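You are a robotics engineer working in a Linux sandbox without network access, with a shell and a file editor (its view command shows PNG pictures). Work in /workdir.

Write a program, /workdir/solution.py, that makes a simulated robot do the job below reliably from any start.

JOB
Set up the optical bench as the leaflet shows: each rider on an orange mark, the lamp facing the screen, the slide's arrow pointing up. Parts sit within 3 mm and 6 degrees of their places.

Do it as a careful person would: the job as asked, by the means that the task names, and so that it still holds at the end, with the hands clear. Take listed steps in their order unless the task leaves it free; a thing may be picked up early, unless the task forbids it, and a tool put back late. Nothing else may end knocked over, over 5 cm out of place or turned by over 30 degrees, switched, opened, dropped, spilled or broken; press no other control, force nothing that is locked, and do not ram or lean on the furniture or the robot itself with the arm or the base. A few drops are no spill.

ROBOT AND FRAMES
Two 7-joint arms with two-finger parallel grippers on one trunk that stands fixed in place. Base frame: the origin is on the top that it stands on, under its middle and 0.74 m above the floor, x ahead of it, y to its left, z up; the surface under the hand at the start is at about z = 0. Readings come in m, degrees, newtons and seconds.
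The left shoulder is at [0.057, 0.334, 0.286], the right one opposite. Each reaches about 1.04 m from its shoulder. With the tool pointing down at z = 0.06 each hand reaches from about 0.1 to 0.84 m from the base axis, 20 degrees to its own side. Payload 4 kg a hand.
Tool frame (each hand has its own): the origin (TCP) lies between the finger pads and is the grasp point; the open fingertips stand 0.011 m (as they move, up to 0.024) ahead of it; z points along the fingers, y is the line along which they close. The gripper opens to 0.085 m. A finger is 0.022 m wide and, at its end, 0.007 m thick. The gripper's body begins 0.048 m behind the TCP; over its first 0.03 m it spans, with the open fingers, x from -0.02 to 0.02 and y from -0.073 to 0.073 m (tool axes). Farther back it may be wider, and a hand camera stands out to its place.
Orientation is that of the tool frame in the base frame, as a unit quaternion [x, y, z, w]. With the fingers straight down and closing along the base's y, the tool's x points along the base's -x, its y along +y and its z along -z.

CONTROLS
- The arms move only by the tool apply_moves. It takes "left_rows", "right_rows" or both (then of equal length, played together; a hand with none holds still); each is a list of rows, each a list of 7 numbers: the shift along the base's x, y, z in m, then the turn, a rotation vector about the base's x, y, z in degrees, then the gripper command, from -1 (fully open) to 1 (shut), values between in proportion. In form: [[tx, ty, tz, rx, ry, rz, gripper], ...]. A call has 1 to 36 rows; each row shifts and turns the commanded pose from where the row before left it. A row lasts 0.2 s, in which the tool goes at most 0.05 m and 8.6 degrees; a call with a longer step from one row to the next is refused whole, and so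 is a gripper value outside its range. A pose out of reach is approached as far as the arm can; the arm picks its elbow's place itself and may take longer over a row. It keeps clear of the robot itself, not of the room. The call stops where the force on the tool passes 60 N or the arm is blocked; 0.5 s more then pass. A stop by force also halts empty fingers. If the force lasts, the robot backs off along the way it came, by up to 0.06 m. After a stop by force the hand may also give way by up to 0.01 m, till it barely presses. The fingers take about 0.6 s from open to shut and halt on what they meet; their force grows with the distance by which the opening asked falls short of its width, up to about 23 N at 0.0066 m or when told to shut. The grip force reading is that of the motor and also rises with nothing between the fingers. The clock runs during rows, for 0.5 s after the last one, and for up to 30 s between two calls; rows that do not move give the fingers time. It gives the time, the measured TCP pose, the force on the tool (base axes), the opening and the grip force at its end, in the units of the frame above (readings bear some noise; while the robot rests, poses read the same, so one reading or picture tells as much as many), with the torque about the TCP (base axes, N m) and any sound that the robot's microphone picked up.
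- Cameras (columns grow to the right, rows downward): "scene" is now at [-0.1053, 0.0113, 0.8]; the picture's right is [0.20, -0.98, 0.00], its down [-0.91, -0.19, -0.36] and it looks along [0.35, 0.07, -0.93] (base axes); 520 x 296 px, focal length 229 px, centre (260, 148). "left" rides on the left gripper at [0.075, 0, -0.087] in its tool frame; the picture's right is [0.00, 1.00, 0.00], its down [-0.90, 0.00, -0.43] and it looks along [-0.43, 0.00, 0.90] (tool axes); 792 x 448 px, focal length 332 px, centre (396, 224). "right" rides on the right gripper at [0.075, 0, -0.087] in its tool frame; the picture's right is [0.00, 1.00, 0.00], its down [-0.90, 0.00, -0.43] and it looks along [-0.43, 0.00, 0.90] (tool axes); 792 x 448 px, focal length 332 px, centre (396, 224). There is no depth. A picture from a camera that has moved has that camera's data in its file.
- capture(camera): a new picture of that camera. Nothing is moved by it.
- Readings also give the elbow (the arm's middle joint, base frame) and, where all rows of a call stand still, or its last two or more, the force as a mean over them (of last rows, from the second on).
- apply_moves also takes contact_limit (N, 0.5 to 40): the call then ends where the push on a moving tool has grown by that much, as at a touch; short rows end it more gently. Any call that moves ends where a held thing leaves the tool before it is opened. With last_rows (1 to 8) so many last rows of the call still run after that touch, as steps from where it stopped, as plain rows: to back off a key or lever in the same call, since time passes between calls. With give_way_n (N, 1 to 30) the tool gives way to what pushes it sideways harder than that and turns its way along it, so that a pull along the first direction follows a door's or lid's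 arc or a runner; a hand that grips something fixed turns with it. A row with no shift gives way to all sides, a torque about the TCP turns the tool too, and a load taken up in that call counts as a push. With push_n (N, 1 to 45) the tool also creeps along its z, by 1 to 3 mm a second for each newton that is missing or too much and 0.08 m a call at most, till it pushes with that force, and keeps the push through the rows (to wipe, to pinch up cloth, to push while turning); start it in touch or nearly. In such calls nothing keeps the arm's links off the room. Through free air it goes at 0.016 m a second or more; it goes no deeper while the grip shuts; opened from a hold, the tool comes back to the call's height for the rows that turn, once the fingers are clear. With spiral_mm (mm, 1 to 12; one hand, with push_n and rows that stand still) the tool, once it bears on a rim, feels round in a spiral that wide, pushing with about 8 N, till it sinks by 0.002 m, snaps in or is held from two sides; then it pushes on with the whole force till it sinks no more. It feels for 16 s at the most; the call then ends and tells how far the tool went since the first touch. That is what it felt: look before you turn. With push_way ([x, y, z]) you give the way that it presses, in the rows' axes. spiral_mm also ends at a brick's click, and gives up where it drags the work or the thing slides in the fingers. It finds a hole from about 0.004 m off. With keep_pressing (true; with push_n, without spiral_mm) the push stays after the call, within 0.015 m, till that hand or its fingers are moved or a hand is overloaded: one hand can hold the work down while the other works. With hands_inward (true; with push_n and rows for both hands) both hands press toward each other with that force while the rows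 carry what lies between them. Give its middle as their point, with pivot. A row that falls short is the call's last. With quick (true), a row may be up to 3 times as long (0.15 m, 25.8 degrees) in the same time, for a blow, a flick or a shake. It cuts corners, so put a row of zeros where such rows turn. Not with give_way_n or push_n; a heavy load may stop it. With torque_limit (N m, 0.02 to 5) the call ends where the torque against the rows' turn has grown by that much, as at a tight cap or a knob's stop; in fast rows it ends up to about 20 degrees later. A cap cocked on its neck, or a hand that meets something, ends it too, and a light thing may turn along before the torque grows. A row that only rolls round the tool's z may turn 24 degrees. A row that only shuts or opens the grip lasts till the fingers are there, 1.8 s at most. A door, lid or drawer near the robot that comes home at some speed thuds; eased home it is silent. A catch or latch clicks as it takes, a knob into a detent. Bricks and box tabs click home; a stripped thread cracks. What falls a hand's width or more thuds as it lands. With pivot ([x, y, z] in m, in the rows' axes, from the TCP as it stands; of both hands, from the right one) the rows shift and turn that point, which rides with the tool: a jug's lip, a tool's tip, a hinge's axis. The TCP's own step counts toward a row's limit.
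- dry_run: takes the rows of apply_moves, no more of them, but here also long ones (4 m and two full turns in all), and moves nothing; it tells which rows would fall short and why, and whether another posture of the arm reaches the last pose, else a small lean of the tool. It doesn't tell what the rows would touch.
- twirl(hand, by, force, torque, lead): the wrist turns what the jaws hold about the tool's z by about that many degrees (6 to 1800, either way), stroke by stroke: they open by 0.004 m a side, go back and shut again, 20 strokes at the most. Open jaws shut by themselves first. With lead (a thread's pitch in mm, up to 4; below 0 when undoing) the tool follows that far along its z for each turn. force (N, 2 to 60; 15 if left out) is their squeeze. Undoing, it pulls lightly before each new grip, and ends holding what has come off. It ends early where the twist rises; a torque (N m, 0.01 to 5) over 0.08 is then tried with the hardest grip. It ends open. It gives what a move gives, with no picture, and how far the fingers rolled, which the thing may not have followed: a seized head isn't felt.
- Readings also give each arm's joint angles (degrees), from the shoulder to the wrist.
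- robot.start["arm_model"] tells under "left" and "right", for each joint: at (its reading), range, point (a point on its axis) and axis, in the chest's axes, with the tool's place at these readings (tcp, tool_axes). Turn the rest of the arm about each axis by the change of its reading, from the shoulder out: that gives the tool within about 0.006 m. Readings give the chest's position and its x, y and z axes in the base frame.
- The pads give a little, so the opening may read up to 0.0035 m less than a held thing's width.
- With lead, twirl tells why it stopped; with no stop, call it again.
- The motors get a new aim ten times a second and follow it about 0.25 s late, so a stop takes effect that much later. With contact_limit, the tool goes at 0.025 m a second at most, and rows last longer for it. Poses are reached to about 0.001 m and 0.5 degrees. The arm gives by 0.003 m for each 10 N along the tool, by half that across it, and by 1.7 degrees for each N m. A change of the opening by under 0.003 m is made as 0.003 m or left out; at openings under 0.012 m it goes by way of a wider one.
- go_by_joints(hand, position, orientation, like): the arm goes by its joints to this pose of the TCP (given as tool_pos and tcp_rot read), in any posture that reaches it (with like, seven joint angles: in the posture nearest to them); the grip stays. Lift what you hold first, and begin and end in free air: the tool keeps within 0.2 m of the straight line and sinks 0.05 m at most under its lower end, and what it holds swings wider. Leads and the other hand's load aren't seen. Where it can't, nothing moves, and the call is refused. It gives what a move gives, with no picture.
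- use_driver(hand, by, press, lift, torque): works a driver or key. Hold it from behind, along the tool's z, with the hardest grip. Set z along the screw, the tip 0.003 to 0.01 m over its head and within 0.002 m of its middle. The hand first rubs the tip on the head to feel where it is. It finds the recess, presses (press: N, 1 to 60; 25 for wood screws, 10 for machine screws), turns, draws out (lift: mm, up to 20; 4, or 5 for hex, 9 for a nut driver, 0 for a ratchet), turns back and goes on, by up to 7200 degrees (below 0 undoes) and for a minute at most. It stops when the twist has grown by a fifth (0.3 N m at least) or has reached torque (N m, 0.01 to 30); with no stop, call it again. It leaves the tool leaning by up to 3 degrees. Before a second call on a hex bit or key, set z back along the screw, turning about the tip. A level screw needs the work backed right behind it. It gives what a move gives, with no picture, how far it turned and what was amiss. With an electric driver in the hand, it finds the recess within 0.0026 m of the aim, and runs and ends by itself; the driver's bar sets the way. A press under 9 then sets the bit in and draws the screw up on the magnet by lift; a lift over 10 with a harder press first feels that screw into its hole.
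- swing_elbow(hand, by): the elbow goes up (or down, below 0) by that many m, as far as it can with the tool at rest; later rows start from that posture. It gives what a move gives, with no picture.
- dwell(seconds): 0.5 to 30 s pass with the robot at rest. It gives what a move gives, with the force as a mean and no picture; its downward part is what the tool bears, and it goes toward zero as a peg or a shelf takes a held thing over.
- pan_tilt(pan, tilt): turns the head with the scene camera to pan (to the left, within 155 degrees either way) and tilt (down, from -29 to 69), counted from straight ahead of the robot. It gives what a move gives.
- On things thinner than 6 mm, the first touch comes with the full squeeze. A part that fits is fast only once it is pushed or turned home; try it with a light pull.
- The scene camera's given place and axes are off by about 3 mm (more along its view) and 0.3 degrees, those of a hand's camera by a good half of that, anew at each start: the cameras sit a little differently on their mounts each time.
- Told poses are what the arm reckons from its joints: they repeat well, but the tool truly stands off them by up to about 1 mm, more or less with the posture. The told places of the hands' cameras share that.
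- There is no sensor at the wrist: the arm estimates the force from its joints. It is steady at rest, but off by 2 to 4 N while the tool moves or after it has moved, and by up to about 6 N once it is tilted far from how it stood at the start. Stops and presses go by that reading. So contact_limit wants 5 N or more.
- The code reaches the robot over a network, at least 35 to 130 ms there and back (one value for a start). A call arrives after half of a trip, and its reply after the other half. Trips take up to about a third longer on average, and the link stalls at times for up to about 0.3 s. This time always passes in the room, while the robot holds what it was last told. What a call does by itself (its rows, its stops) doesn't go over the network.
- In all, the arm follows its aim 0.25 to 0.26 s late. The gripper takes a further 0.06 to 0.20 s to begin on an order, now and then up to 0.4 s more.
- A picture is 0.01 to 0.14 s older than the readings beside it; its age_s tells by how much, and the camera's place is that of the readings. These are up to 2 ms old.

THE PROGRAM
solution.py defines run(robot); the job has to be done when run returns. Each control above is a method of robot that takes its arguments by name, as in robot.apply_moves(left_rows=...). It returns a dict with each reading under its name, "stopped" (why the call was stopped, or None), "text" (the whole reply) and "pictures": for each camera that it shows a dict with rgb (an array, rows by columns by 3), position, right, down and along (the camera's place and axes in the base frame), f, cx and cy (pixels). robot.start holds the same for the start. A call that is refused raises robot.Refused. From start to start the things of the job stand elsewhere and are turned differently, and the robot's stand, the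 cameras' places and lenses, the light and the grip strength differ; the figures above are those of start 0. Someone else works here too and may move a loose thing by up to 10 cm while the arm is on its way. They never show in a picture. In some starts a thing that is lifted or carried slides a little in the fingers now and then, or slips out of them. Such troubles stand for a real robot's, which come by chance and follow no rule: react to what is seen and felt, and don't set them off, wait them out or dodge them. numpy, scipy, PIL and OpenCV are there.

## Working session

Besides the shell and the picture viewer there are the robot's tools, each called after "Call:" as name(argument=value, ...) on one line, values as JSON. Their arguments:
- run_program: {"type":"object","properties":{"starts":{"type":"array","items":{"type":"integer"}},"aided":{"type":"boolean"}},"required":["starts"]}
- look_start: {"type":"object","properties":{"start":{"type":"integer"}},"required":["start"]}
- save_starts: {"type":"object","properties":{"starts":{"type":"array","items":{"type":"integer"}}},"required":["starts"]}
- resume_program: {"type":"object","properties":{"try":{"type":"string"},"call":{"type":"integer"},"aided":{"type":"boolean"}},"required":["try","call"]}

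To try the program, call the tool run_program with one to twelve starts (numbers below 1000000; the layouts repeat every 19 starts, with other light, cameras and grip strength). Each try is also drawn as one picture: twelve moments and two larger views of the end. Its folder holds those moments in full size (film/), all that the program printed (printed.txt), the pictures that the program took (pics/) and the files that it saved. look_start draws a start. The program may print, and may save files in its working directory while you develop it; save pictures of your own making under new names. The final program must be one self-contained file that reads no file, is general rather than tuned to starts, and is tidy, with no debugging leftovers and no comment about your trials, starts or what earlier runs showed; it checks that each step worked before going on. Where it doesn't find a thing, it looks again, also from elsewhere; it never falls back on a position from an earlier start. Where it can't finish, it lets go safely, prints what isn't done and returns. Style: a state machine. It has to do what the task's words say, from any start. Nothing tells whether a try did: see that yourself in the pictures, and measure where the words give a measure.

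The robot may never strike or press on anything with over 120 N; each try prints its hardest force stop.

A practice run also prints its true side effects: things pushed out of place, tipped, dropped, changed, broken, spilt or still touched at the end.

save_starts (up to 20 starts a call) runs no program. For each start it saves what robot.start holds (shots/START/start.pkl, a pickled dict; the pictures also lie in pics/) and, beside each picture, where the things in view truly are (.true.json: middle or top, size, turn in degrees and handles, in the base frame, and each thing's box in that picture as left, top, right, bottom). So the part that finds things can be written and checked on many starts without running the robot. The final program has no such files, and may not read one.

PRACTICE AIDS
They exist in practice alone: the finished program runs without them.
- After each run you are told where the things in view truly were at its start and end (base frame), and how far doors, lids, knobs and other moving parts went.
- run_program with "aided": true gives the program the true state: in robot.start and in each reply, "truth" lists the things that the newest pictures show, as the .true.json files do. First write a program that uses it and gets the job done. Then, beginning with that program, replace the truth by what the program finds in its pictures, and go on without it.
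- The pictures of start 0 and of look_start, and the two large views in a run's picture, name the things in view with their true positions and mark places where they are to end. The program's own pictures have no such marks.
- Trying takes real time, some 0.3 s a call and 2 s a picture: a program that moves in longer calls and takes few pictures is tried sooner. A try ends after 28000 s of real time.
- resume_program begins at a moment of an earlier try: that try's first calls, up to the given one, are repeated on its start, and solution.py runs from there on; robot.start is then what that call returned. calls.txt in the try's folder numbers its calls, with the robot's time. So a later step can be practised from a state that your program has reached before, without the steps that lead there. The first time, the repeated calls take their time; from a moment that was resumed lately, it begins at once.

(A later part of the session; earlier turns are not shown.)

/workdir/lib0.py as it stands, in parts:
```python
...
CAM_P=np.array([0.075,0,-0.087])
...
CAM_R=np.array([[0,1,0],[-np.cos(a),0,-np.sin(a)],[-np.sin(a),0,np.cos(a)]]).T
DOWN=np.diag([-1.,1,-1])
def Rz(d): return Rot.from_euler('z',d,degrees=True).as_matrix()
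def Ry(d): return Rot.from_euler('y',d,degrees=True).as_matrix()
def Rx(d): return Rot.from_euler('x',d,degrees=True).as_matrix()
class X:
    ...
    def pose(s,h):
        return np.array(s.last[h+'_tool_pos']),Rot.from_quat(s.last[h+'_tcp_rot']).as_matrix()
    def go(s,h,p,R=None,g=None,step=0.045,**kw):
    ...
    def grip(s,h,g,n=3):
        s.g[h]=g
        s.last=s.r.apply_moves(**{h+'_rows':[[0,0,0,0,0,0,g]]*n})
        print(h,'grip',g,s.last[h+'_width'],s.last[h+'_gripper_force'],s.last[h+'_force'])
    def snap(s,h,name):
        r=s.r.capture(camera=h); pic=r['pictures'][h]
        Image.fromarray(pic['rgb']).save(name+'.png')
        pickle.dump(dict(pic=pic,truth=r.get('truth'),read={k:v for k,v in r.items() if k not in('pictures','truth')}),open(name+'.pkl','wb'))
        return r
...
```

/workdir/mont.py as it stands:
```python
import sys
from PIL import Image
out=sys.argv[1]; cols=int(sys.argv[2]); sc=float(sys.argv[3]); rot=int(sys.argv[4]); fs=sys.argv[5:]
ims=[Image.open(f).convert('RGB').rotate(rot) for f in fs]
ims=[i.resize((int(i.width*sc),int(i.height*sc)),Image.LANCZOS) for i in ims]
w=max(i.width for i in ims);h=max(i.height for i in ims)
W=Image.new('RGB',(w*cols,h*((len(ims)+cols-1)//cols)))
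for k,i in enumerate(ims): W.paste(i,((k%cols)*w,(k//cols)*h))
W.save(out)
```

View /workdir/pics/a.png

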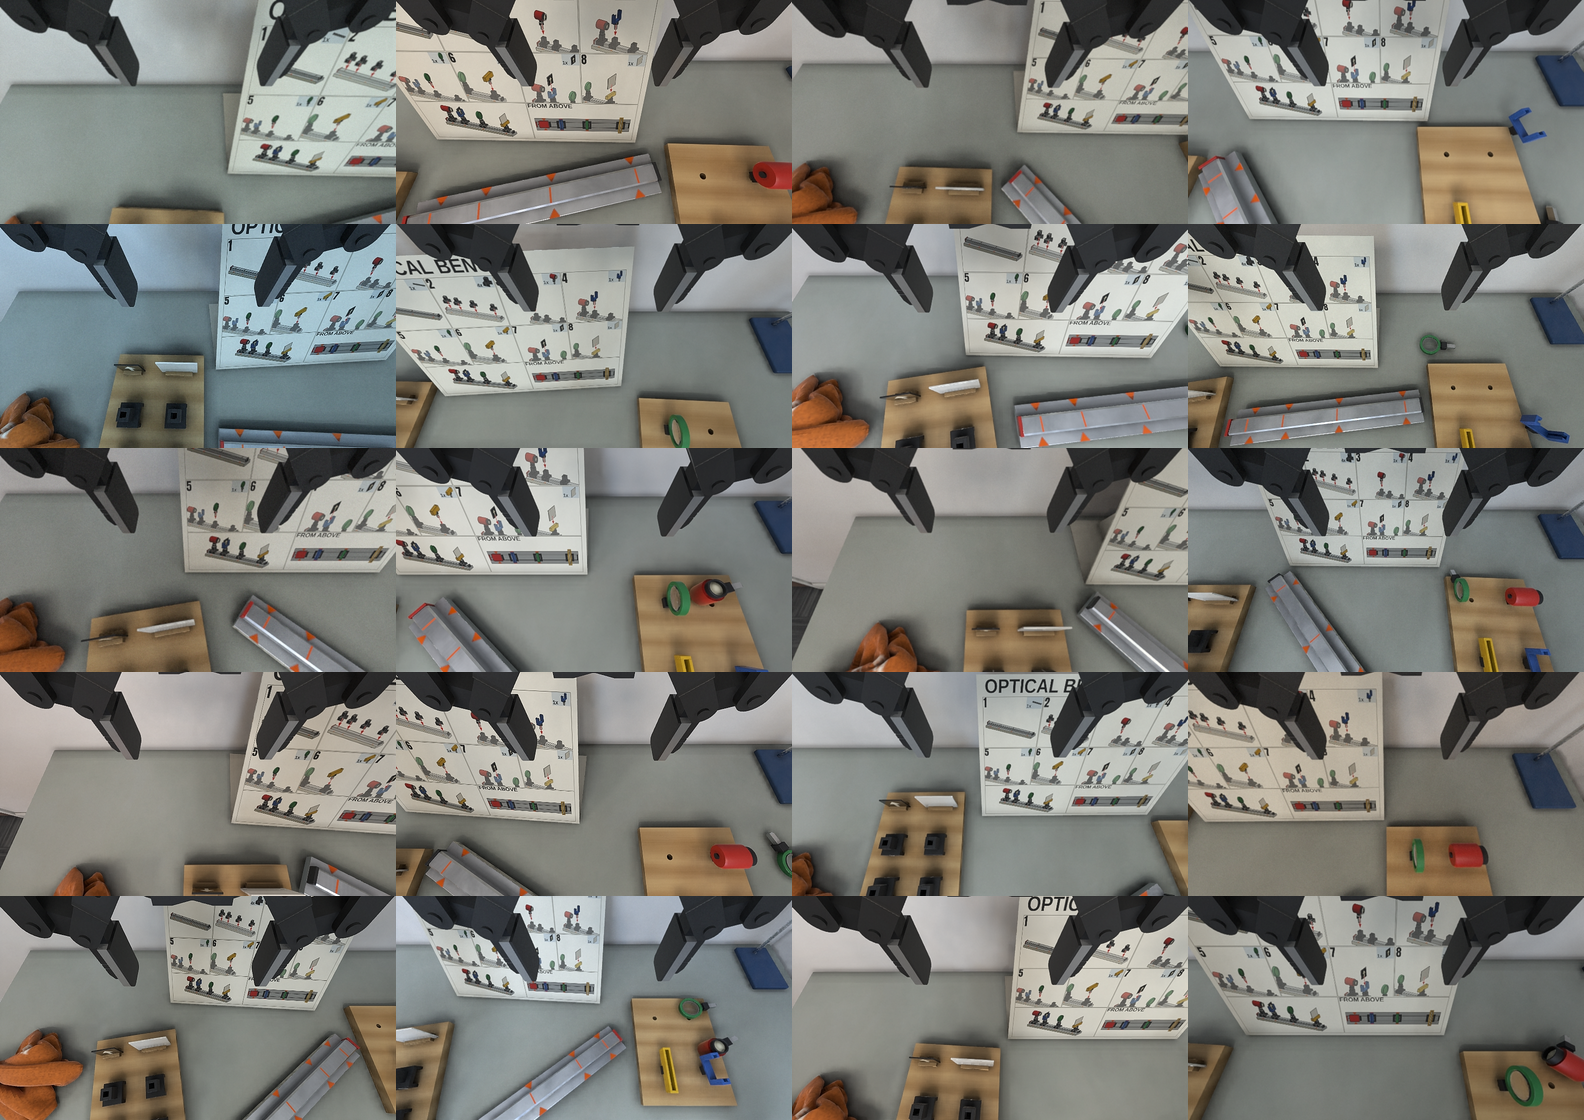

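```bash
cd /workdir && cat > k0.py <<'E'
import pickle,numpy as np
from scipy.spatial.transform import Rotation as Rot
np.set_printoptions(precision=4,suppress=True,linewidth=150)
for s in (0,6):
  d=pickle.load(open(f'shots/{s}/start.pkl','rb'))
  for h in ('left','right'):
    m=d['arm_model'][h]
    P=np.array(m['point']+[m['tcp']]);A=np.array(m['axis']);T=np.array(m['tool_axes']).T
    for i in range(7):
        R=Rot.from_rotvec(A[i]/np.linalg.norm(A[i])*np.radians(-m['at'][i])).as_matrix()
        P[i+1:]=(P[i+1:]-P[i])@R.T+P[i];A[i+1:]=A[i+1:]@R.T;T=R@T
    print(h);print(np.c_[P[:7],A]);print(P[7],T.T.ravel())
for s in range(19):
  d=pickle.load(open(f'shots/{s}/start.pkl','rb'))
  print(s,d['left_tool_pos'],d['right_tool_pos'],d['left_joint angles'],d['right_joint angles'],d['head pan, tilt'],d['pictures']['scene']['position'])
E
python k0.py
```

```text
left
[[ 0.06    0.33   -0.1283  0.      0.     -1.    ]
 [ 0.06    0.3354  0.     -0.0001  1.      0.    ]
 [ 0.06    0.3417  0.2104  0.0001 -0.      1.    ]
 [ 0.06    0.3353  0.4208 -0.0002  1.      0.    ]
 [ 0.06    0.3289  0.6292 -0.     -0.0001  1.0001]
 [ 0.06    0.3287  0.7351 -0.0001  0.9999  0.0001]
 [ 0.06    0.3286  0.9026  0.0001 -0.0001  1.    ]]
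[0.06   0.3286 1.0446] [-1.     -0.0002  0.0001  0.0002 -1.     -0.0001  0.0001 -0.0001  1.    ]
right
[[ 0.06   -0.33   -0.1283  0.      0.      1.    ]
 [ 0.06   -0.3354  0.      0.      1.      0.    ]
 [ 0.06   -0.3417  0.2104 -0.0001 -0.     -1.    ]
 [ 0.06   -0.3354  0.4208 -0.0001  1.      0.    ]
 [ 0.06   -0.329   0.6291 -0.0001  0.     -1.    ]
 [ 0.06   -0.3288  0.735  -0.      1.      0.0001]
 [ 0.06   -0.3287  0.9025 -0.0001  0.0001 -1.    ]]
[ 0.0599 -0.3287  1.0445] [-1.      0.      0.0001 -0.     -1.     -0.0001  0.0001 -0.0001  1.    ]
left
[[ 0.06    0.33   -0.1283  0.      0.     -1.    ]
 [ 0.06    0.3354  0.      0.      1.      0.    ]
 [ 0.06    0.3418  0.2104 -0.      0.      1.    ]
 [ 0.0599  0.3354  0.4208 -0.      1.      0.    ]
 [ 0.0599  0.329   0.6292 -0.0001 -0.0001  1.    ]
 [ 0.0598  0.3288  0.7351 -0.0001  1.0001  0.0001]
 [ 0.0598  0.3286  0.9026 -0.0001 -0.0001  1.    ]]
[0.0599 0.3287 1.0446] [-1.     -0.0001 -0.0001  0.0001 -1.     -0.0001 -0.0001 -0.0001  1.    ]
right
[[ 0.06   -0.33   -0.1283  0.      0.      1.    ]
 [ 0.06   -0.3354 -0.     -0.0001  1.      0.    ]
 [ 0.06   -0.3418  0.2104 -0.     -0.     -1.    ]
 [ 0.06   -0.3354  0.4208 -0.0001  1.      0.0001]
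 [ 0.0601 -0.3291  0.6292  0.      0.0001 -1.    ]
 [ 0.06   -0.3289  0.7351 -0.0001  1.      0.0001]
 [ 0.0599 -0.3287  0.9026  0.0001  0.     -1.    ]]
[ 0.0599 -0.3287  1.0446] [-1.      0.     -0.0001 -0.     -1.     -0.     -0.0001 -0.      1.    ]
0 [0.5169, 0.3031, 0.2798] [0.4509, -0.0901, 0.2619] [-36.9, 42.2, -77.5, 82.9, 41.1, 86.9, 140.9] [12.1, 25.5, -29.2, 85.7, 12.8, 72.1, 137.1] [11.7, 68.8] [-0.1053  0.0113  0.8   ]
1 [0.4685, 0.2763, 0.3079] [0.4456, -0.1163, 0.2795] [-36.5, 28.4, -68.6, 87.8, 26.6, 81.8, 146.5] [4.7, 23.4, -35.7, 86.9, 14.1, 74.0, 137.9] [-1.0, 63.6] [-0.0976 -0.0011  0.8053]
2 [0.3825, 0.2568, 0.3141] [0.4368, -0.1442, 0.3354] [-50.2, 31.2, -96.4, 100.0, 31.3, 84.8, 129.5] [-1.9, 19.4, -40.1, 82.5, 12.5, 82.6, 141.8] [-2.2, 64.8] [-0.0991 -0.0022  0.804 ]
3 [0.4468, 0.3092, 0.2784] [0.4539, -0.0748, 0.3528] [-47.6, 34.9, -82.3, 95.9, 35.0, 80.8, 140.6] [22.5, 22.7, -16.5, 70.6, 6.3, 87.5, 142.0] [7.9, 61.5] [-0.0958  0.0089  0.8076]
4 [0.4498, 0.305, 0.2582] [0.4479, -0.1037, 0.2667] [-45.4, 34.3, -78.1, 98.1, 34.8, 76.6, 140.8] [10.5, 24.0, -29.1, 87.0, 12.0, 72.1, 138.9] [2.9, 65.1] [-0.0995  0.0031  0.8037]
5 [0.4466, 0.4509, 0.2984] [0.3734, -0.0467, 0.3457] [24.1, 18.9, 57.1, 93.3, -16.3, 76.6, -144.6] [35.5, 15.6, -8.9, 81.3, 2.5, 83.3, 135.6] [18.2, 67.7] [-0.1056  0.0179  0.801 ]
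6 [0.483, 0.4427, 0.2948] [0.4521, -0.0839, 0.3063] [29.2, 29.7, 71.0, 87.9, -28.3, 82.5, -136.8] [18.0, 23.2, -21.3, 79.1, 8.3, 79.2, 140.6] [-0.8, 64.0] [-0.098  -0.0008  0.8049]
7 [0.4443, 0.1176, 0.3368] [0.4639, -0.283, 0.3076] [13.3, 19.2, -22.4, 79.2, 7.2, 82.9, 144.6] [-41.3, 36.1, -83.1, 88.6, 35.8, 87.0, 137.7] [-11.6, 64.8] [-0.1003 -0.0122  0.804 ]
8 [0.3832, 0.2555, 0.3526] [0.3702, -0.0709, 0.3435] [121.6, -27.5, 77.6, 96.9, 26.8, 89.4, 134.2] [34.8, 13.0, -6.3, 85.0, 1.5, 82.1, 138.6] [-0.4, 62.2] [-0.0959 -0.0004  0.8069]
9 [0.4492, 0.306, 0.3253] [0.4585, -0.0343, 0.2608] [-33.9, 17.1, -49.9, 89.4, 13.4, 79.7, 162.8] [31.3, 28.0, -8.3, 78.6, 4.1, 73.7, 140.2] [9.9, 63.2] [-0.098   0.0109  0.8058]
10 [0.5008, 0.2893, 0.2976] [0.4522, -0.087, 0.2599] [-31.9, 30.3, -60.6, 83.7, 26.5, 81.2, 150.7] [13.6, 25.7, -27.4, 85.5, 12.2, 71.8, 137.3] [14.1, 68.8] [-0.1058  0.0136  0.7999]
11 [0.3958, 0.2353, 0.3576] [0.4454, -0.114, 0.2928] [-42.2, 35.4, -100.4, 90.4, 34.9, 95.6, 123.3] [5.5, 22.9, -34.8, 84.9, 13.2, 76.3, 138.7] [0.3, 62.1] [-0.0958  0.0003  0.8069]
12 [0.4703, 0.2725, 0.2512] [0.4352, -0.1483, 0.2646] [-35.4, 32.9, -68.4, 94.8, 31.7, 74.3, 141.2] [-1.0, 21.2, -37.0, 93.2, 13.4, 70.2, 141.2] [10.8, 68.8] [-0.1051  0.0105  0.8   ]
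13 [0.407, 0.36, 0.2905] [0.4561, -0.0582, 0.285] [116.4, -47.3, 71.6, 103.7, 44.4, 93.7, 131.2] [21.4, 26.1, -20.6, 78.5, 9.1, 76.9, 137.9] [-7.1, 68.8] [-0.1045 -0.0068  0.8   ]
14 [0.5132, 0.4085, 0.3032] [0.3755, -0.0222, 0.2743] [30.1, 31.6, 67.8, 82.2, -29.0, 85.4, -143.1] [40.9, 19.8, -4.7, 88.4, 1.8, 71.7, 134.1] [14.3, 61.6] [-0.0972  0.016   0.8075]
15 [0.4869, 0.3583, 0.292] [0.3735, -0.0423, 0.3226] [27.5, 20.2, 44.4, 89.7, -14.4, 76.0, -161.3] [37.7, 16.4, -6.3, 84.3, 1.8, 79.4, 135.9] [7.4, 63.7] [-0.0982  0.008   0.8052]
16 [0.4801, 0.2548, 0.3317] [0.4439, -0.1169, 0.3261] [-24.8, 23.9, -53.1, 81.6, 19.0, 83.9, 152.1] [5.9, 21.2, -34.1, 80.6, 11.8, 81.7, 140.2] [-9.5, 64.4] [-0.0994 -0.0102  0.8045]
17 [0.4258, 0.4942, 0.2633] [0.376, -0.0118, 0.3323] [5.0, 16.9, 38.5, 98.2, -11.2, 68.9, -143.5] [44.6, 19.0, -0.6, 78.7, 0.2, 82.3, 134.8] [18.0, 63.7] [-0.1008  0.0193  0.8052]
18 [0.449, 0.3066, 0.2726] [0.4488, -0.0996, 0.2696] [-47.0, 35.6, -82.3, 96.4, 35.9, 80.2, 139.5] [11.0, 24.3, -29.1, 86.1, 12.1, 72.8, 138.4] [-9.8, 60.4] [-0.0948 -0.0113  0.8089]
```

```bash
cd /workdir && cat >> lib0.py <<'E'

L1,L2,L3=0.4208,0.3143,0.3095
SH={'left':np.array([0.06,0.33,0.286]),'right':np.array([0.06,-0.33,0.286])}
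SG={'left':np.array([-1,1,1,1,1,1,1.]),'right':np.array([1,1,-1,1,-1,1,-1.])}
LO=np.array([-175,-126,-175,2,-175,-117,-175.]);HI=np.array([175,126,175,145,175,117,175.])
def wrap(a): return (a+180)%360-180
def zyz(M):
    a=np.degrees(np.arctan2(M[:,1,2],M[:,0,2]));b=np.degrees(np.arccos(np.clip(M[:,2,2],-1,1)));c=np.degrees(np.arctan2(M[:,2,1],-M[:,2,0]))
    return [np.c_[a,b,c],np.c_[wrap(a+180),-b,wrap(c+180)]]
def ik(h,p,R,psi=np.arange(-90,91,5)):
    W=np.array(p)-L3*R[:,2];d=W-SH[h];D=np.linalg.norm(d)
    c=(D*D-L1*L1-L2*L2)/(2*L1*L2)
    if abs(c)>=1: return np.zeros((0,7)),np.zeros((0,3))
    q4=np.degrees(np.arccos(c));n=d/D
    up=np.array([0,0,1.])-n*n[2];up/=np.linalg.norm(up);sd=np.cross(n,up)
    al=(D*D+L1*L1-L2*L2)/(2*D);r=np.sqrt(L1*L1-al*al);ps=np.radians(psi)[:,None]
    E=n*al+r*(np.cos(ps)*up+np.sin(ps)*sd)
    u=E/L1;f=(d-E)/L2;y=np.cross(u,f);y/=np.linalg.norm(y,axis=1)[:,None]
    R3=np.stack([np.cross(y,u),y,u],2);R4=R3@Ry(q4)
    Rw=R4.transpose(0,2,1)@R@np.diag([-1,-1,1.])
    Q=np.vstack([np.c_[a,np.full(len(a),q4),b] for a in zyz(R3) for b in zyz(Rw)])*SG[h]
    return Q,np.tile(E+SH[h],(4,1))
def goj(s,h,p,R):
    Q,E=ik(h,p,R);q0=np.array(s.last[h+'_joint angles'])
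    ok=(np.minimum(Q-LO,HI-Q).min(1)>4)
    if not ok.any(): print('no ik',h,p); return False
    Q,E=Q[ok],E[ok]
    c=np.linalg.norm(Q-q0,axis=1)-600*E[:,2]+3*np.maximum(0,25-np.minimum(Q-LO,HI-Q)).sum(1)
    q=Q[c.argmin()]
    t0=s.last['clock']
    try: s.last=s.r.go_by_joints(hand=h,position=[float(v) for v in p],orientation=[float(v) for v in Rot.from_matrix(R).as_quat()],like=[float(v) for v in q])
    except s.r.Refused as e: print('refused',e); return False
    p1,R1=s.pose(h)
    print(h,'goj',np.round(p,3),'err',np.round((p1-p)*1e3,1),np.round(np.degrees(Rot.from_matrix(R1@R.T).as_rotvec()),1),'q',np.round(q),'dq',np.round(s.last[h+'_joint angles']-q),'t %.1f'%(s.last['clock']-t0),s.last['stopped'])
    return True
X.goj=goj
def lookpose(target,dist,yaw,pitch):
    R=Rz(yaw)@Ry(-(pitch-25.5))@DOWN
    return np.array(target)-(R@CAM_R)[:,2]*dist-R@CAM_P,R
def gcmd(w): return float(np.clip(1-2*w/0.085,-1,1))
E
cat > solution.py <<'E'
import sys; sys.path.insert(0,'/workdir')
from lib0 import *
def run(robot):
    x=X(robot)
    T={t['name']+(str(i) if t['name']=='rider' else ''):t for i,t in enumerate(robot.start['truth'])}
    print({k:v['centre'] for k,v in T.items()})
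    O=np.array([0.36,0.0,0.30])
    x.goj('right',*lookpose([0.36,-0.1,0.3],0.17,90,90))
    x.goj('left',[0.275,0.326,0.2],Rz(-90)@DOWN)
    r=robot.dry_run(left_rows=[[0,0,-0.1,0,0,0,-1],[0,0,0,0,0,170,-1],[0,0,0,0,0,170,-1]]); print({k:v for k,v in r.items()})
    x.go('left',[0.275,0.326,0.12],g=gcmd(0.05)); x.snap('left','r_above')
    x.go('left',[0.275,0.326,0.076]); x.grip('left',1); print(x.last['text']); x.snap('left','r_held0')
    x.go('left',[0.275,0.326,0.2]); x.snap('left','r_held1')
    x.goj('left',O+[0,0,0.03],Rz(-90)@DOWN)
    x.go('right',*lookpose(O,0.16,90,90))
    for i,yaw in enumerate([-90,-45,0]):
        x.go('left',O+[0,0,0.03],Rz(yaw)@DOWN); x.snap('right',f'rider{i}')
    x.go('left',O+[0,0,0.03],Rx(-35)@Rz(-30)@DOWN); x.snap('right',f'rider3')
    x.go('left',O+[0,0,0.03],Rz(-90)@DOWN)
    x.go('left',[0.275,0.326,0.25]); x.go('left',[0.275,0.326,0.09],Rz(-90)@DOWN)
    x.go('left',[0.275,0.326,0.07],contact_limit=6); print(x.last['text'])
    x.grip('left',gcmd(0.05)); x.go('left',[0.275,0.326,0.25],g=-1)
    for i,(t,d,yaw,pi) in enumerate([([0.275,0.326,0.06],0.14,-90,20),([0.275,0.326,0.06],0.14,0,10),([0.365,0.38,0.05],0.17,-90,35),([0.365,0.38,0.05],0.17,-150,35),([0.365,0.428,0.05],0.15,0,35)]):
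        if x.goj('left',*lookpose(t,d+0.1,yaw,pi)):
            x.go('left',*lookpose(t,d,yaw,pi)); x.snap('left',f'rb{i}');x.go('left',*lookpose(t,d+0.1,yaw,pi))
    x.goj('left',*lookpose([0.36,0.15,0.3],0.17,-90,90))
    x.goj('right',[0.36,-0.25,0.3],DOWN)
    x.go('left',*lookpose(O,0.16,-90,90))
    for name,p,yaw,z,zc in [('lamp',[0.388,-0.330],90,0.088,0.04),('frame',[0.258,-0.33],90,0.085,0.04),('clip',[0.258,-0.24],0,0.070,0.03)]:
        R=Rz(yaw)@DOWN
        x.go('right',[*p,0.25],R,g=-1); x.go('right',[*p,0.14],R,g=gcmd(0.08 if yaw else 0.04)); x.snap('right',name+'_above')
        x.go('right',[*p,z],R); x.grip('right',1)
        x.go('right',[*p,z+0.03],R,step=0.005); x.go('right',[*p,0.25],R); x.snap('right',name+'_held')
        for i,y2 in enumerate([0,45,90]):
            x.go('right',O+[0,0,zc],Rz(y2)@DOWN); x.snap('left',f'{name}{i}')
        x.go('right',O+[0,0,zc],Rx(30)@Rz(30)@DOWN); x.snap('left',f'{name}3')
        x.go('right',O+[0,0,zc],R)
        x.go('right',[*p,0.25],R); x.go('right',[*p,z+0.025],R); x.go('right',[*p,z+0.025],R)
        x.go('right',[*p,z-0.003],R,contact_limit=6); print(x.last['stopped'])
        x.grip('right',gcmd(0.08 if yaw else 0.04)); x.go('right',[*p,0.25],R)
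    x.grip('right',-1)
    for i,(t,d,yaw,pi) in enumerate([([0.393,-0.496,0.01],0.14,0,20),([0.393,-0.496,0.01],0.14,90,20),([0.388,-0.24,0.02],0.14,90,5),([0.258,-0.24,0.05],0.14,90,5),([0.258,-0.33,0.06],0.14,90,5),([0.258,-0.33,0.06],0.15,0,20)]):
        x.go('right',*lookpose(t,d+0.12,yaw,pi))
        x.go('right',*lookpose(t,d,yaw,pi)); x.snap('right',f'ob{i}');x.go('right',*lookpose(t,d+0.12,yaw,pi))
E
```

```text
(no output)
```

Call:
run_program(starts=[6], aided=true)

```text
start 6: the program ran to its end; ended at 226 s after 143 calls; force stops 0; side effects: none; picture: runs/004_start6/film.png
truly, at the start (base frame, m): optical rail middle [0.291, 0.048, 0.021], turned 62.0 degrees; rider middle [0.19, 0.416, 0.047], turned -90.0 degrees; rider middle [0.19, 0.326, 0.047], turned -90.0 degrees; rider middle [0.275, 0.416, 0.047], turned -90.0 degrees; rider middle [0.275, 0.326, 0.047], turned -90.0 degrees; ray lamp middle [0.388, -0.332, 0.049], turned -90.0 degrees; slide frame middle [0.258, -0.33, 0.043], turned -90.0 degrees; mounted lens middle [0.393, -0.496, 0.008], turned -157.0 degrees; screen clip middle [0.258, -0.24, 0.032], turned -90.0 degrees; arrow slide middle [0.365, 0.428, 0.047], turned -90.0 degrees; white screen middle [0.365, 0.325, 0.057], turned -90.0 degrees; optics leaflet middle [0.571, 0.152, 0.133], turned -94.0 degrees; rider board middle [0.275, 0.371, 0.017], turned -90.0 degrees; optics board middle [0.318, -0.285, 0.011], turned -90.0 degrees; orange t-shirt middle [0.288, 0.657, 0.026], its own corners (two of the hem, then the upper outer ends) [[0.233, 0.634, 0.006], [0.259, 0.681, 0.002], [0.297, 0.623, 0.001], [0.287, 0.803, 0.007]], the middle of its top edge [0.328, 0.695, 0.002], 20% lying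 open
truly, at the end (base frame, m): optical rail middle [0.291, 0.048, 0.021], turned 62.0 degrees; rider middle [0.19, 0.416, 0.047], turned -90.0 degrees; rider middle [0.19, 0.326, 0.047], turned -90.0 degrees; rider middle [0.275, 0.416, 0.047], turned -90.0 degrees; rider middle [0.276, 0.325, 0.047], turned -90.0 degrees; ray lamp middle [0.388, -0.332, 0.049], turned -90.0 degrees; slide frame middle [0.259, -0.33, 0.043], turned -90.0 degrees; mounted lens middle [0.393, -0.496, 0.008], turned -157.0 degrees; screen clip middle [0.258, -0.24, 0.032], turned -90.0 degrees; arrow slide middle [0.365, 0.428, 0.047], turned -90.0 degrees; white screen middle [0.365, 0.325, 0.057], turned -90.0 degrees; optics board middle [0.318, -0.285, 0.011], turned -90.0 degrees; optics leaflet middle [0.571, 0.152, 0.133], turned -94.0 degrees
deg [ 0.1 -0.2  0.1] F [0.3, 0.4, 1.7] w 0.0 pics []
stopped in row 1 (right hand): the force on the tool changed by as much as was asked; the commanded pose now lies on the row's line, as far along as the tool got
right grip 0.05882352941176472 0.04 0.1 [0.1, -0.1, 0.3]
right go [ 0.258 -0.24   0.25 ] err mm [0.1 0.  0. ] deg [-0.3 -0.2 -0.3] F [0.9, 0.1, -1.0] w 0.04 pics []
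right grip -1 0.0851 0.0 [0.8, 0.1, -0.7]
right go [ 0.3704 -0.496   0.1605] err mm [-0.4  0.6  0.5] deg [ 0.3  0.  -0. ] F [0.1, 0.2, 0.5] w 0.0851 pics []
right go [ 0.4114 -0.496   0.0478] err mm [ 0.8  0.3 -0.5] deg [-0.   0.5 -0.1] F [-1.4, -0.1, 1.8] w 0.0851 pics []
right go [ 0.3704 -0.496   0.1605] err mm [ 0.  -0.8  0.1] deg [-0.2 -0.3  0.2] F [-0.2, 0.0, -0.1] w 0.0851 pics []
right go [ 0.393  -0.5186  0.1605] err mm [0.5 0.  0.1] deg [-0.   0.3  0.2] F [-1.1, 0.4, 1.5] w 0.0851 pics []
right go [ 0.393  -0.4776  0.0478] err mm [-0.2  0.3 -1. ] deg [-0.3 -0.1 -0.2] F [0.1, -0.3, 1.3] w 0.0851 pics []
right go [ 0.393  -0.5186  0.1605] err mm [-0.7  0.   0.8] deg [-0.1 -0.3 -0.2] F [0.5, 0.6, -1.2] w 0.0851 pics []
right go [ 0.388  -0.2229  0.1713] err mm [ 0.8 -0.3 -0.5] deg [ 0.1  0.2 -0.2] F [0.6, 0.0, -0.7] w 0.0851 pics []
right go [ 0.388  -0.2124  0.0517] err mm [-0.5 -0.6  0.2] deg [ 0.2 -0.   0.3] F [0.6, 0.7, 1.7] w 0.0851 pics []
right go [ 0.388  -0.2229  0.1713] err mm [ 0.2 -0.3 -0.4] deg [ 0.2 -0.3 -0.1] F [-0.7, 0.6, -1.8] w 0.0851 pics []
right go [ 0.258  -0.2229  0.2013] err mm [ 0.4 -0.2 -0.2] deg [-0.2 -0.1  0.1] F [2.2, 0.7, -1.1] w 0.0851 pics []
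right go [ 0.258  -0.2124  0.0817] err mm [0.1 0.3 0.2] deg [-0.2  0.5 -0.1] F [0.7, 1.5, 0.5] w 0.0851 pics []
right go [ 0.258  -0.2229  0.2013] err mm [ 0.2  0.4 -0.3] deg [0.1 0.  0.2] F [0.0, 1.7, -0.5] w 0.0851 pics []
right go [ 0.258  -0.3129  0.2113] err mm [-0.3  0.1  0.3] deg [0.3 0.  0.2] F [-1.1, 0.8, -0.6] w 0.0851 pics []
right go [ 0.258  -0.3024  0.0917] err mm [ 0.3 -0.1 -0.2] deg [-0.4 -0.2 -0.1] F [-0.3, -0.3, 1.4] w 0.0851 pics []
right go [ 0.258  -0.3129  0.2113] err mm [-0.2 -0.2  0.3] deg [ 0.1  0.1 -0.2] F [0.5, 0.7, -1.1] w 0.0851 pics []
right go [ 0.232  -0.33    0.2199] err mm [-0.5  0.7  0.1] deg [-0.1  0.  -0.2] F [0.6, 1.0, -0.5] w 0.0851 pics []
right go [ 0.273  -0.33    0.1072] err mm [-0.9 -0.6  0. ] deg [-0.1  0.3  0. ] F [0.2, -0.7, 1.8] w 0.0851 pics []
right go [ 0.232  -0.33    0.2199] err mm [ 0.5  0.3 -0.4] deg [ 0.  -0.5  0. ] F [2.1, 0.6, -1.2] w 0.0851 pics []
```

```bash
cd /workdir; d=runs/004_start6; grep -v ' go \[' $d/printed.txt | cut -c1-700 | grep -v '^chest\|^head\|^right_'; cat > crop.py <<'E'
import sys
from PIL import Image
import numpy as np
out=sys.argv[1]; cols=int(sys.argv[2]); sc=float(sys.argv[3]); box=tuple(map(int,sys.argv[4].split(','))); fs=sys.argv[5:]
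ims=[Image.open(f).convert('RGB').crop(box).rotate(180) for f in fs]
ims=[Image.fromarray((255*(np.array(i)/255.)**0.65).astype(np.uint8)).resize((int(i.width*sc),int(i.height*sc)),Image.BICUBIC) for i in ims]
w=max(i.width for i in ims);h=max(i.height for i in ims)
W=Image.new('RGB',(w*cols,h*((len(ims)+cols-1)//cols)))
for k,i in enumerate(ims): W.paste(i,((k%cols)*w,(k//cols)*h))
W.save(out)
E
python crop.py pics/a.png 4 1.8 286,100,506,340 $d/rider[0-3].png $d/lamp[0-3].png $d/frame[0-3].png
```

```text
{'optical rail': [0.291, 0.048, 0.021], 'rider1': [0.19, 0.416, 0.047], 'rider2': [0.19, 0.326, 0.047], 'rider3': [0.275, 0.416, 0.047], 'rider4': [0.275, 0.326, 0.047], 'ray lamp': [0.388, -0.332, 0.049], 'slide frame': [0.258, -0.33, 0.043], 'mounted lens': [0.393, -0.496, 0.008], 'screen clip': [0.258, -0.24, 0.032], 'arrow slide': [0.365, 0.428, 0.047], 'white screen': [0.365, 0.325, 0.057], 'optics leaflet': [0.571, 0.152, 0.133], 'rider board': [0.275, 0.371, 0.017], 'optics board': [0.318, -0.285, 0.011], 'orange t-shirt': [0.288, 0.657, 0.026]}
right goj [ 0.36  -0.159  0.33 ] err [ 0.1  0.3 -0. ] [-0.2 -0.2  0.2] q [ -6.  15.  17. 123. -60.  88. -38.] dq [ 1. -1.  1.  0.  0.  0.  0.] t 9.7 None
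left goj [0.275 0.326 0.2  ] err [0.4 0.2 0.1] [-0.1  0.1 -0.1] q [ 44.  -5.  39. 133.   4.  52. -97.] dq [-2. -1. -1.  1.  1.  0.  0.] t 2.8 None
{'stopped': None, 'text': 'left hand would fall short: row 2, 3 (row 2: joint 4, 7 at its end (1 is at the shoulder); short by 0.0 m and 65.0 degrees; another posture of the arm reaches the last pose)', 'left hand would fall short': 'row 2, 3 (row 2: joint 4, 7 at its end (1 is at the shoulder); short by 0.0 m and 65.0 degrees; another posture of the arm reaches the last pose)', 'truth': [{'name': 'optical rail', 'centre': [0.291, 0.048, 0.021], 'size': [0.42, 0.07, 0.042], 'yaw': 62.0, 'tilt': 0, 'foot_top_z': [0.0, 0.042]}, {'name': 'rider', 'centre': [0.19, 0.416, 0.047], 'size': [0.04, 0.044, 0.05], 'yaw': -90.0, 'tilt': 0, 'foot_top_z': [0.022, 0.072]}, {'name': 'rider', 'centre': [0.19
left grip 1 0.022 43.6 [0.3, -0.4, -0.5]
clock: 20.1
left_tool_pos: [0.2747, 0.326, 0.0756]
left_tcp_rot: [0.707, 0.707, -0.003, 0.0]
left_force: [0.3, -0.4, -0.5]
left_mean force: [0.31, -0.36, -0.48]
left_moment: [0.02, 0.12, 0.19]
left_width: 0.022
left_gripper_force: 43.6
left_joint angles: [-35.6, 25.1, -46.6, 144.9, 47.0, 24.7, -142.3]
left_elbow: [0.1978, 0.4379, 0.669]
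left joints allow a turn about the tool's z of: [360.0, -50.0]
left goj [0.36 0.   0.33] err [-0.6 -1.   0. ] [ 0.1  0.1 -0.2] q [-104.  -23. -136.   80.  -16.   84. -123.] dq [ 1. -2.  8. -1. -4.  2.  6.] t 3.7 None
STOP stopped in row 1 (left hand): the force on the tool changed by as much as was asked; the commanded pose now lies on the row's line, as far along as the tool got
clock: 42.1
left_tool_pos: [0.2761, 0.3257, 0.09]
left_tcp_rot: [0.709, 0.705, 0.001, -0.001]
left_force: [-0.3, -0.3, 0.0]
left_moment: [-0.26, -0.24, 0.11]
left_width: 0.022
left_gripper_force: 43.8
left_joint angles: [-131.2, -27.5, -110.3, 143.5, -47.2, 35.9, -30.1]
left_elbow: [0.1812, 0.1708, 0.6559]
left joints allow a turn about the tool's z of: [250.0, -200.0]
stopped in row 1 (left hand): the force on the tool changed by as much as was asked; the commanded pose now lies on the row's line, as far along as the tool got
left grip -0.17647058823529416 0.0504 0.0 [-0.4, 0.0, -0.5]
left goj [0.275 0.342 0.192] err [-0.2 -0.3 -0.2] [ 0.2 -0.   0.2] q [-85. -18. -72. 134. -16.  51. -67.] dq [-3.  3. -3. -2.  3. -0. -2.] t 1.8 None
left goj [0.282 0.326 0.192] err [ 0.3  0.6 -0.2] [-0.2  0.   0. ] q [-121.  -25. -103.  122.  -21.   69. -149.] dq [-2. -3.  4. -1. -2.  3.  7.] t 4.6 None
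left goj [0.365 0.447 0.198] err [0.  0.1 0.3] [-0.1 -0.  -0. ] q [-76.  24. -63. 114.  14.  58. -83.] dq [ 3.  0.  5. -1. -1. -0.  2.] t 3.9 None
left goj [0.423 0.413 0.198] err [ 0.2 -0.1  0.3] [ 0.1 -0.2  0.1] q [-49.  29. -50. 101.  19.  69. -37.] dq [ 2.  0.  4. -1. -1. -1.  2.] t 3.1 None
left goj [0.31  0.428 0.181] err [-0.3  0.1 -0.2] [ 0.2 -0.1 -0.2] q [ -26.   -0.   -0.  135.   -7.   37. -149.] dq [-10.   0. -10.  -0.  -0.  -0.   1.] t 6.5 None
left goj [0.36  0.209 0.33 ] err [ 0.2 -0.3  0.5] [ 0.  -0.2 -0.1] q [-51.  18. -29. 119. -50.  82. -44.] dq [ 1.  1.  2. -1.  0.  0.  1.] t 6.0 None
right goj [ 0.36 -0.25  0.3 ] err [-0.4  0.3  0. ] [-0.1  0.1 -0.2] q [  84.   34.  106.  106.  -32.   85. -151.] dq [3. 1. 5. 1. 1. 2. 2.] t 6.3 None
right grip 1 0.04 43.3 [-0.8, -0.1, 1.0]
STOP stopped in row 1 (right hand): the force on the tool changed by as much as was asked; the commanded pose now lies on the row's line, as far along as the tool got
stopped in row 1 (right hand): the force on the tool changed by as much as was asked; the commanded pose now lies on the row's line, as far along as the tool got
right grip -0.8823529411764706 0.0805 0.0 [0.2, -0.5, 1.5]
right grip 1 0.0 34.8 [0.8, 0.6, 1.0]
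None
right grip -0.8823529411764706 0.0799 0.1 [0.6, -0.9, 1.9]
right grip 1 0.0 35.1 [0.7, -0.3, 1.9]
STOP stopped in row 1 (right hand): the force on the tool changed by as much as was asked; the commanded pose now lies on the row's line, as far along as the tool got
stopped in row 1 (right hand): the force on the tool changed by as much as was asked; the commanded pose now lies on the row's line, as far along as the tool got
right grip 0.05882352941176472 0.04 0.1 [0.1, -0.1, 0.3]
right grip -1 0.0851 0.0 [0.8, 0.1, -0.7]
```

View /workdir/pics/a.png

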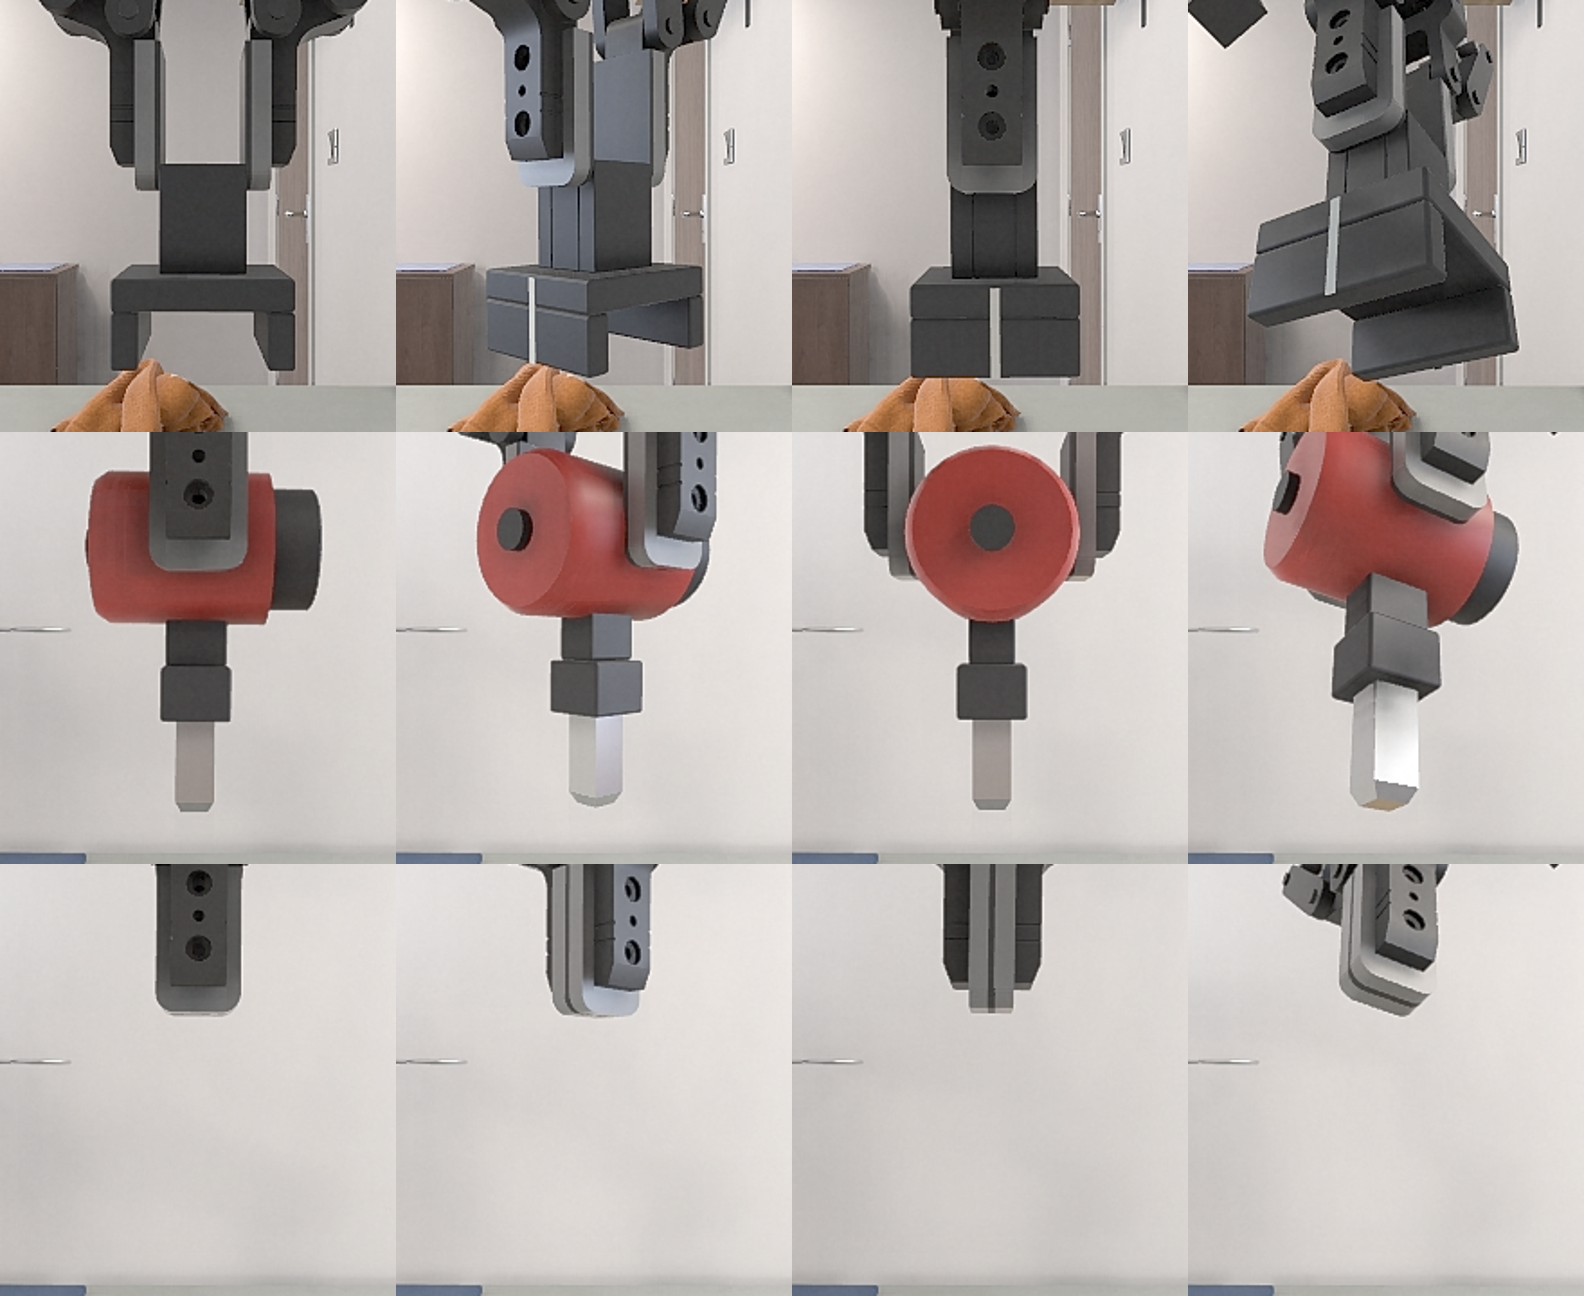

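```bash
cd /workdir && d=runs/004_start6; grep ' go \[' $d/printed.txt | awk 'NR<=5 || /0.085 *\]|0.07 *\]/' | cut -c1-200;  python mont.py pics/a.png 2 1 180 $d/r_above.png $d/r_held0.png $d/r_held1.png $d/lamp_held.png $d/ob0.png $d/ob2.png
```

```text
left go [0.275 0.326 0.12 ] err mm [-0.2 -0.4 -0.2] deg [0. 0. 0.] F [-0.3, -0.5, -1.1] w 0.0504 pics []
left go [0.275 0.326 0.076] err mm [-0.2  0.2 -0.1] deg [-0.2  0.2  0.1] F [0.5, -0.1, -0.8] w 0.0504 pics []
left go [0.275 0.326 0.2  ] err mm [-0.5  0.1  1. ] deg [ 0.3 -0.3 -0.1] F [-0.2, -0.5, -1.2] w 0.022 pics []
right go [ 0.36   -0.0492  0.3302] err mm [-0.2 -0.  -0.4] deg [-0.1  0.1  0.4] F [0.5, -2.3, 1.1] w 0.0851 pics []
left go [0.36 0.   0.33] err mm [0.9 0.2 0.2] deg [-0.   0.2 -0.2] F [0.1, 0.9, -0.9] w 0.022 pics []
left go [0.275 0.326 0.07 ] err mm [ 1.1 -0.3 20. ] deg [-0.   0.  -0.2] F [-0.3, -0.3, 0.0] w 0.022 pics []
right go [ 0.388 -0.33   0.085] err mm [-0.4  0.   2.7] deg [-0.  -0.2 -0.2] F [0.3, -0.5, 1.7] w 0.0396 pics []
right go [ 0.258 -0.33   0.085] err mm [ 0.5  0.2 24.2] deg [0.  0.3 0. ] F [0.8, 0.7, 1.1] w 0.0805 pics []
right go [ 0.258 -0.24   0.07 ] err mm [  0.8 -19.8 162.2] deg [ 1.3  0.1 16.4] F [0.5, -0.1, 2.0] w 0.04 pics []
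```

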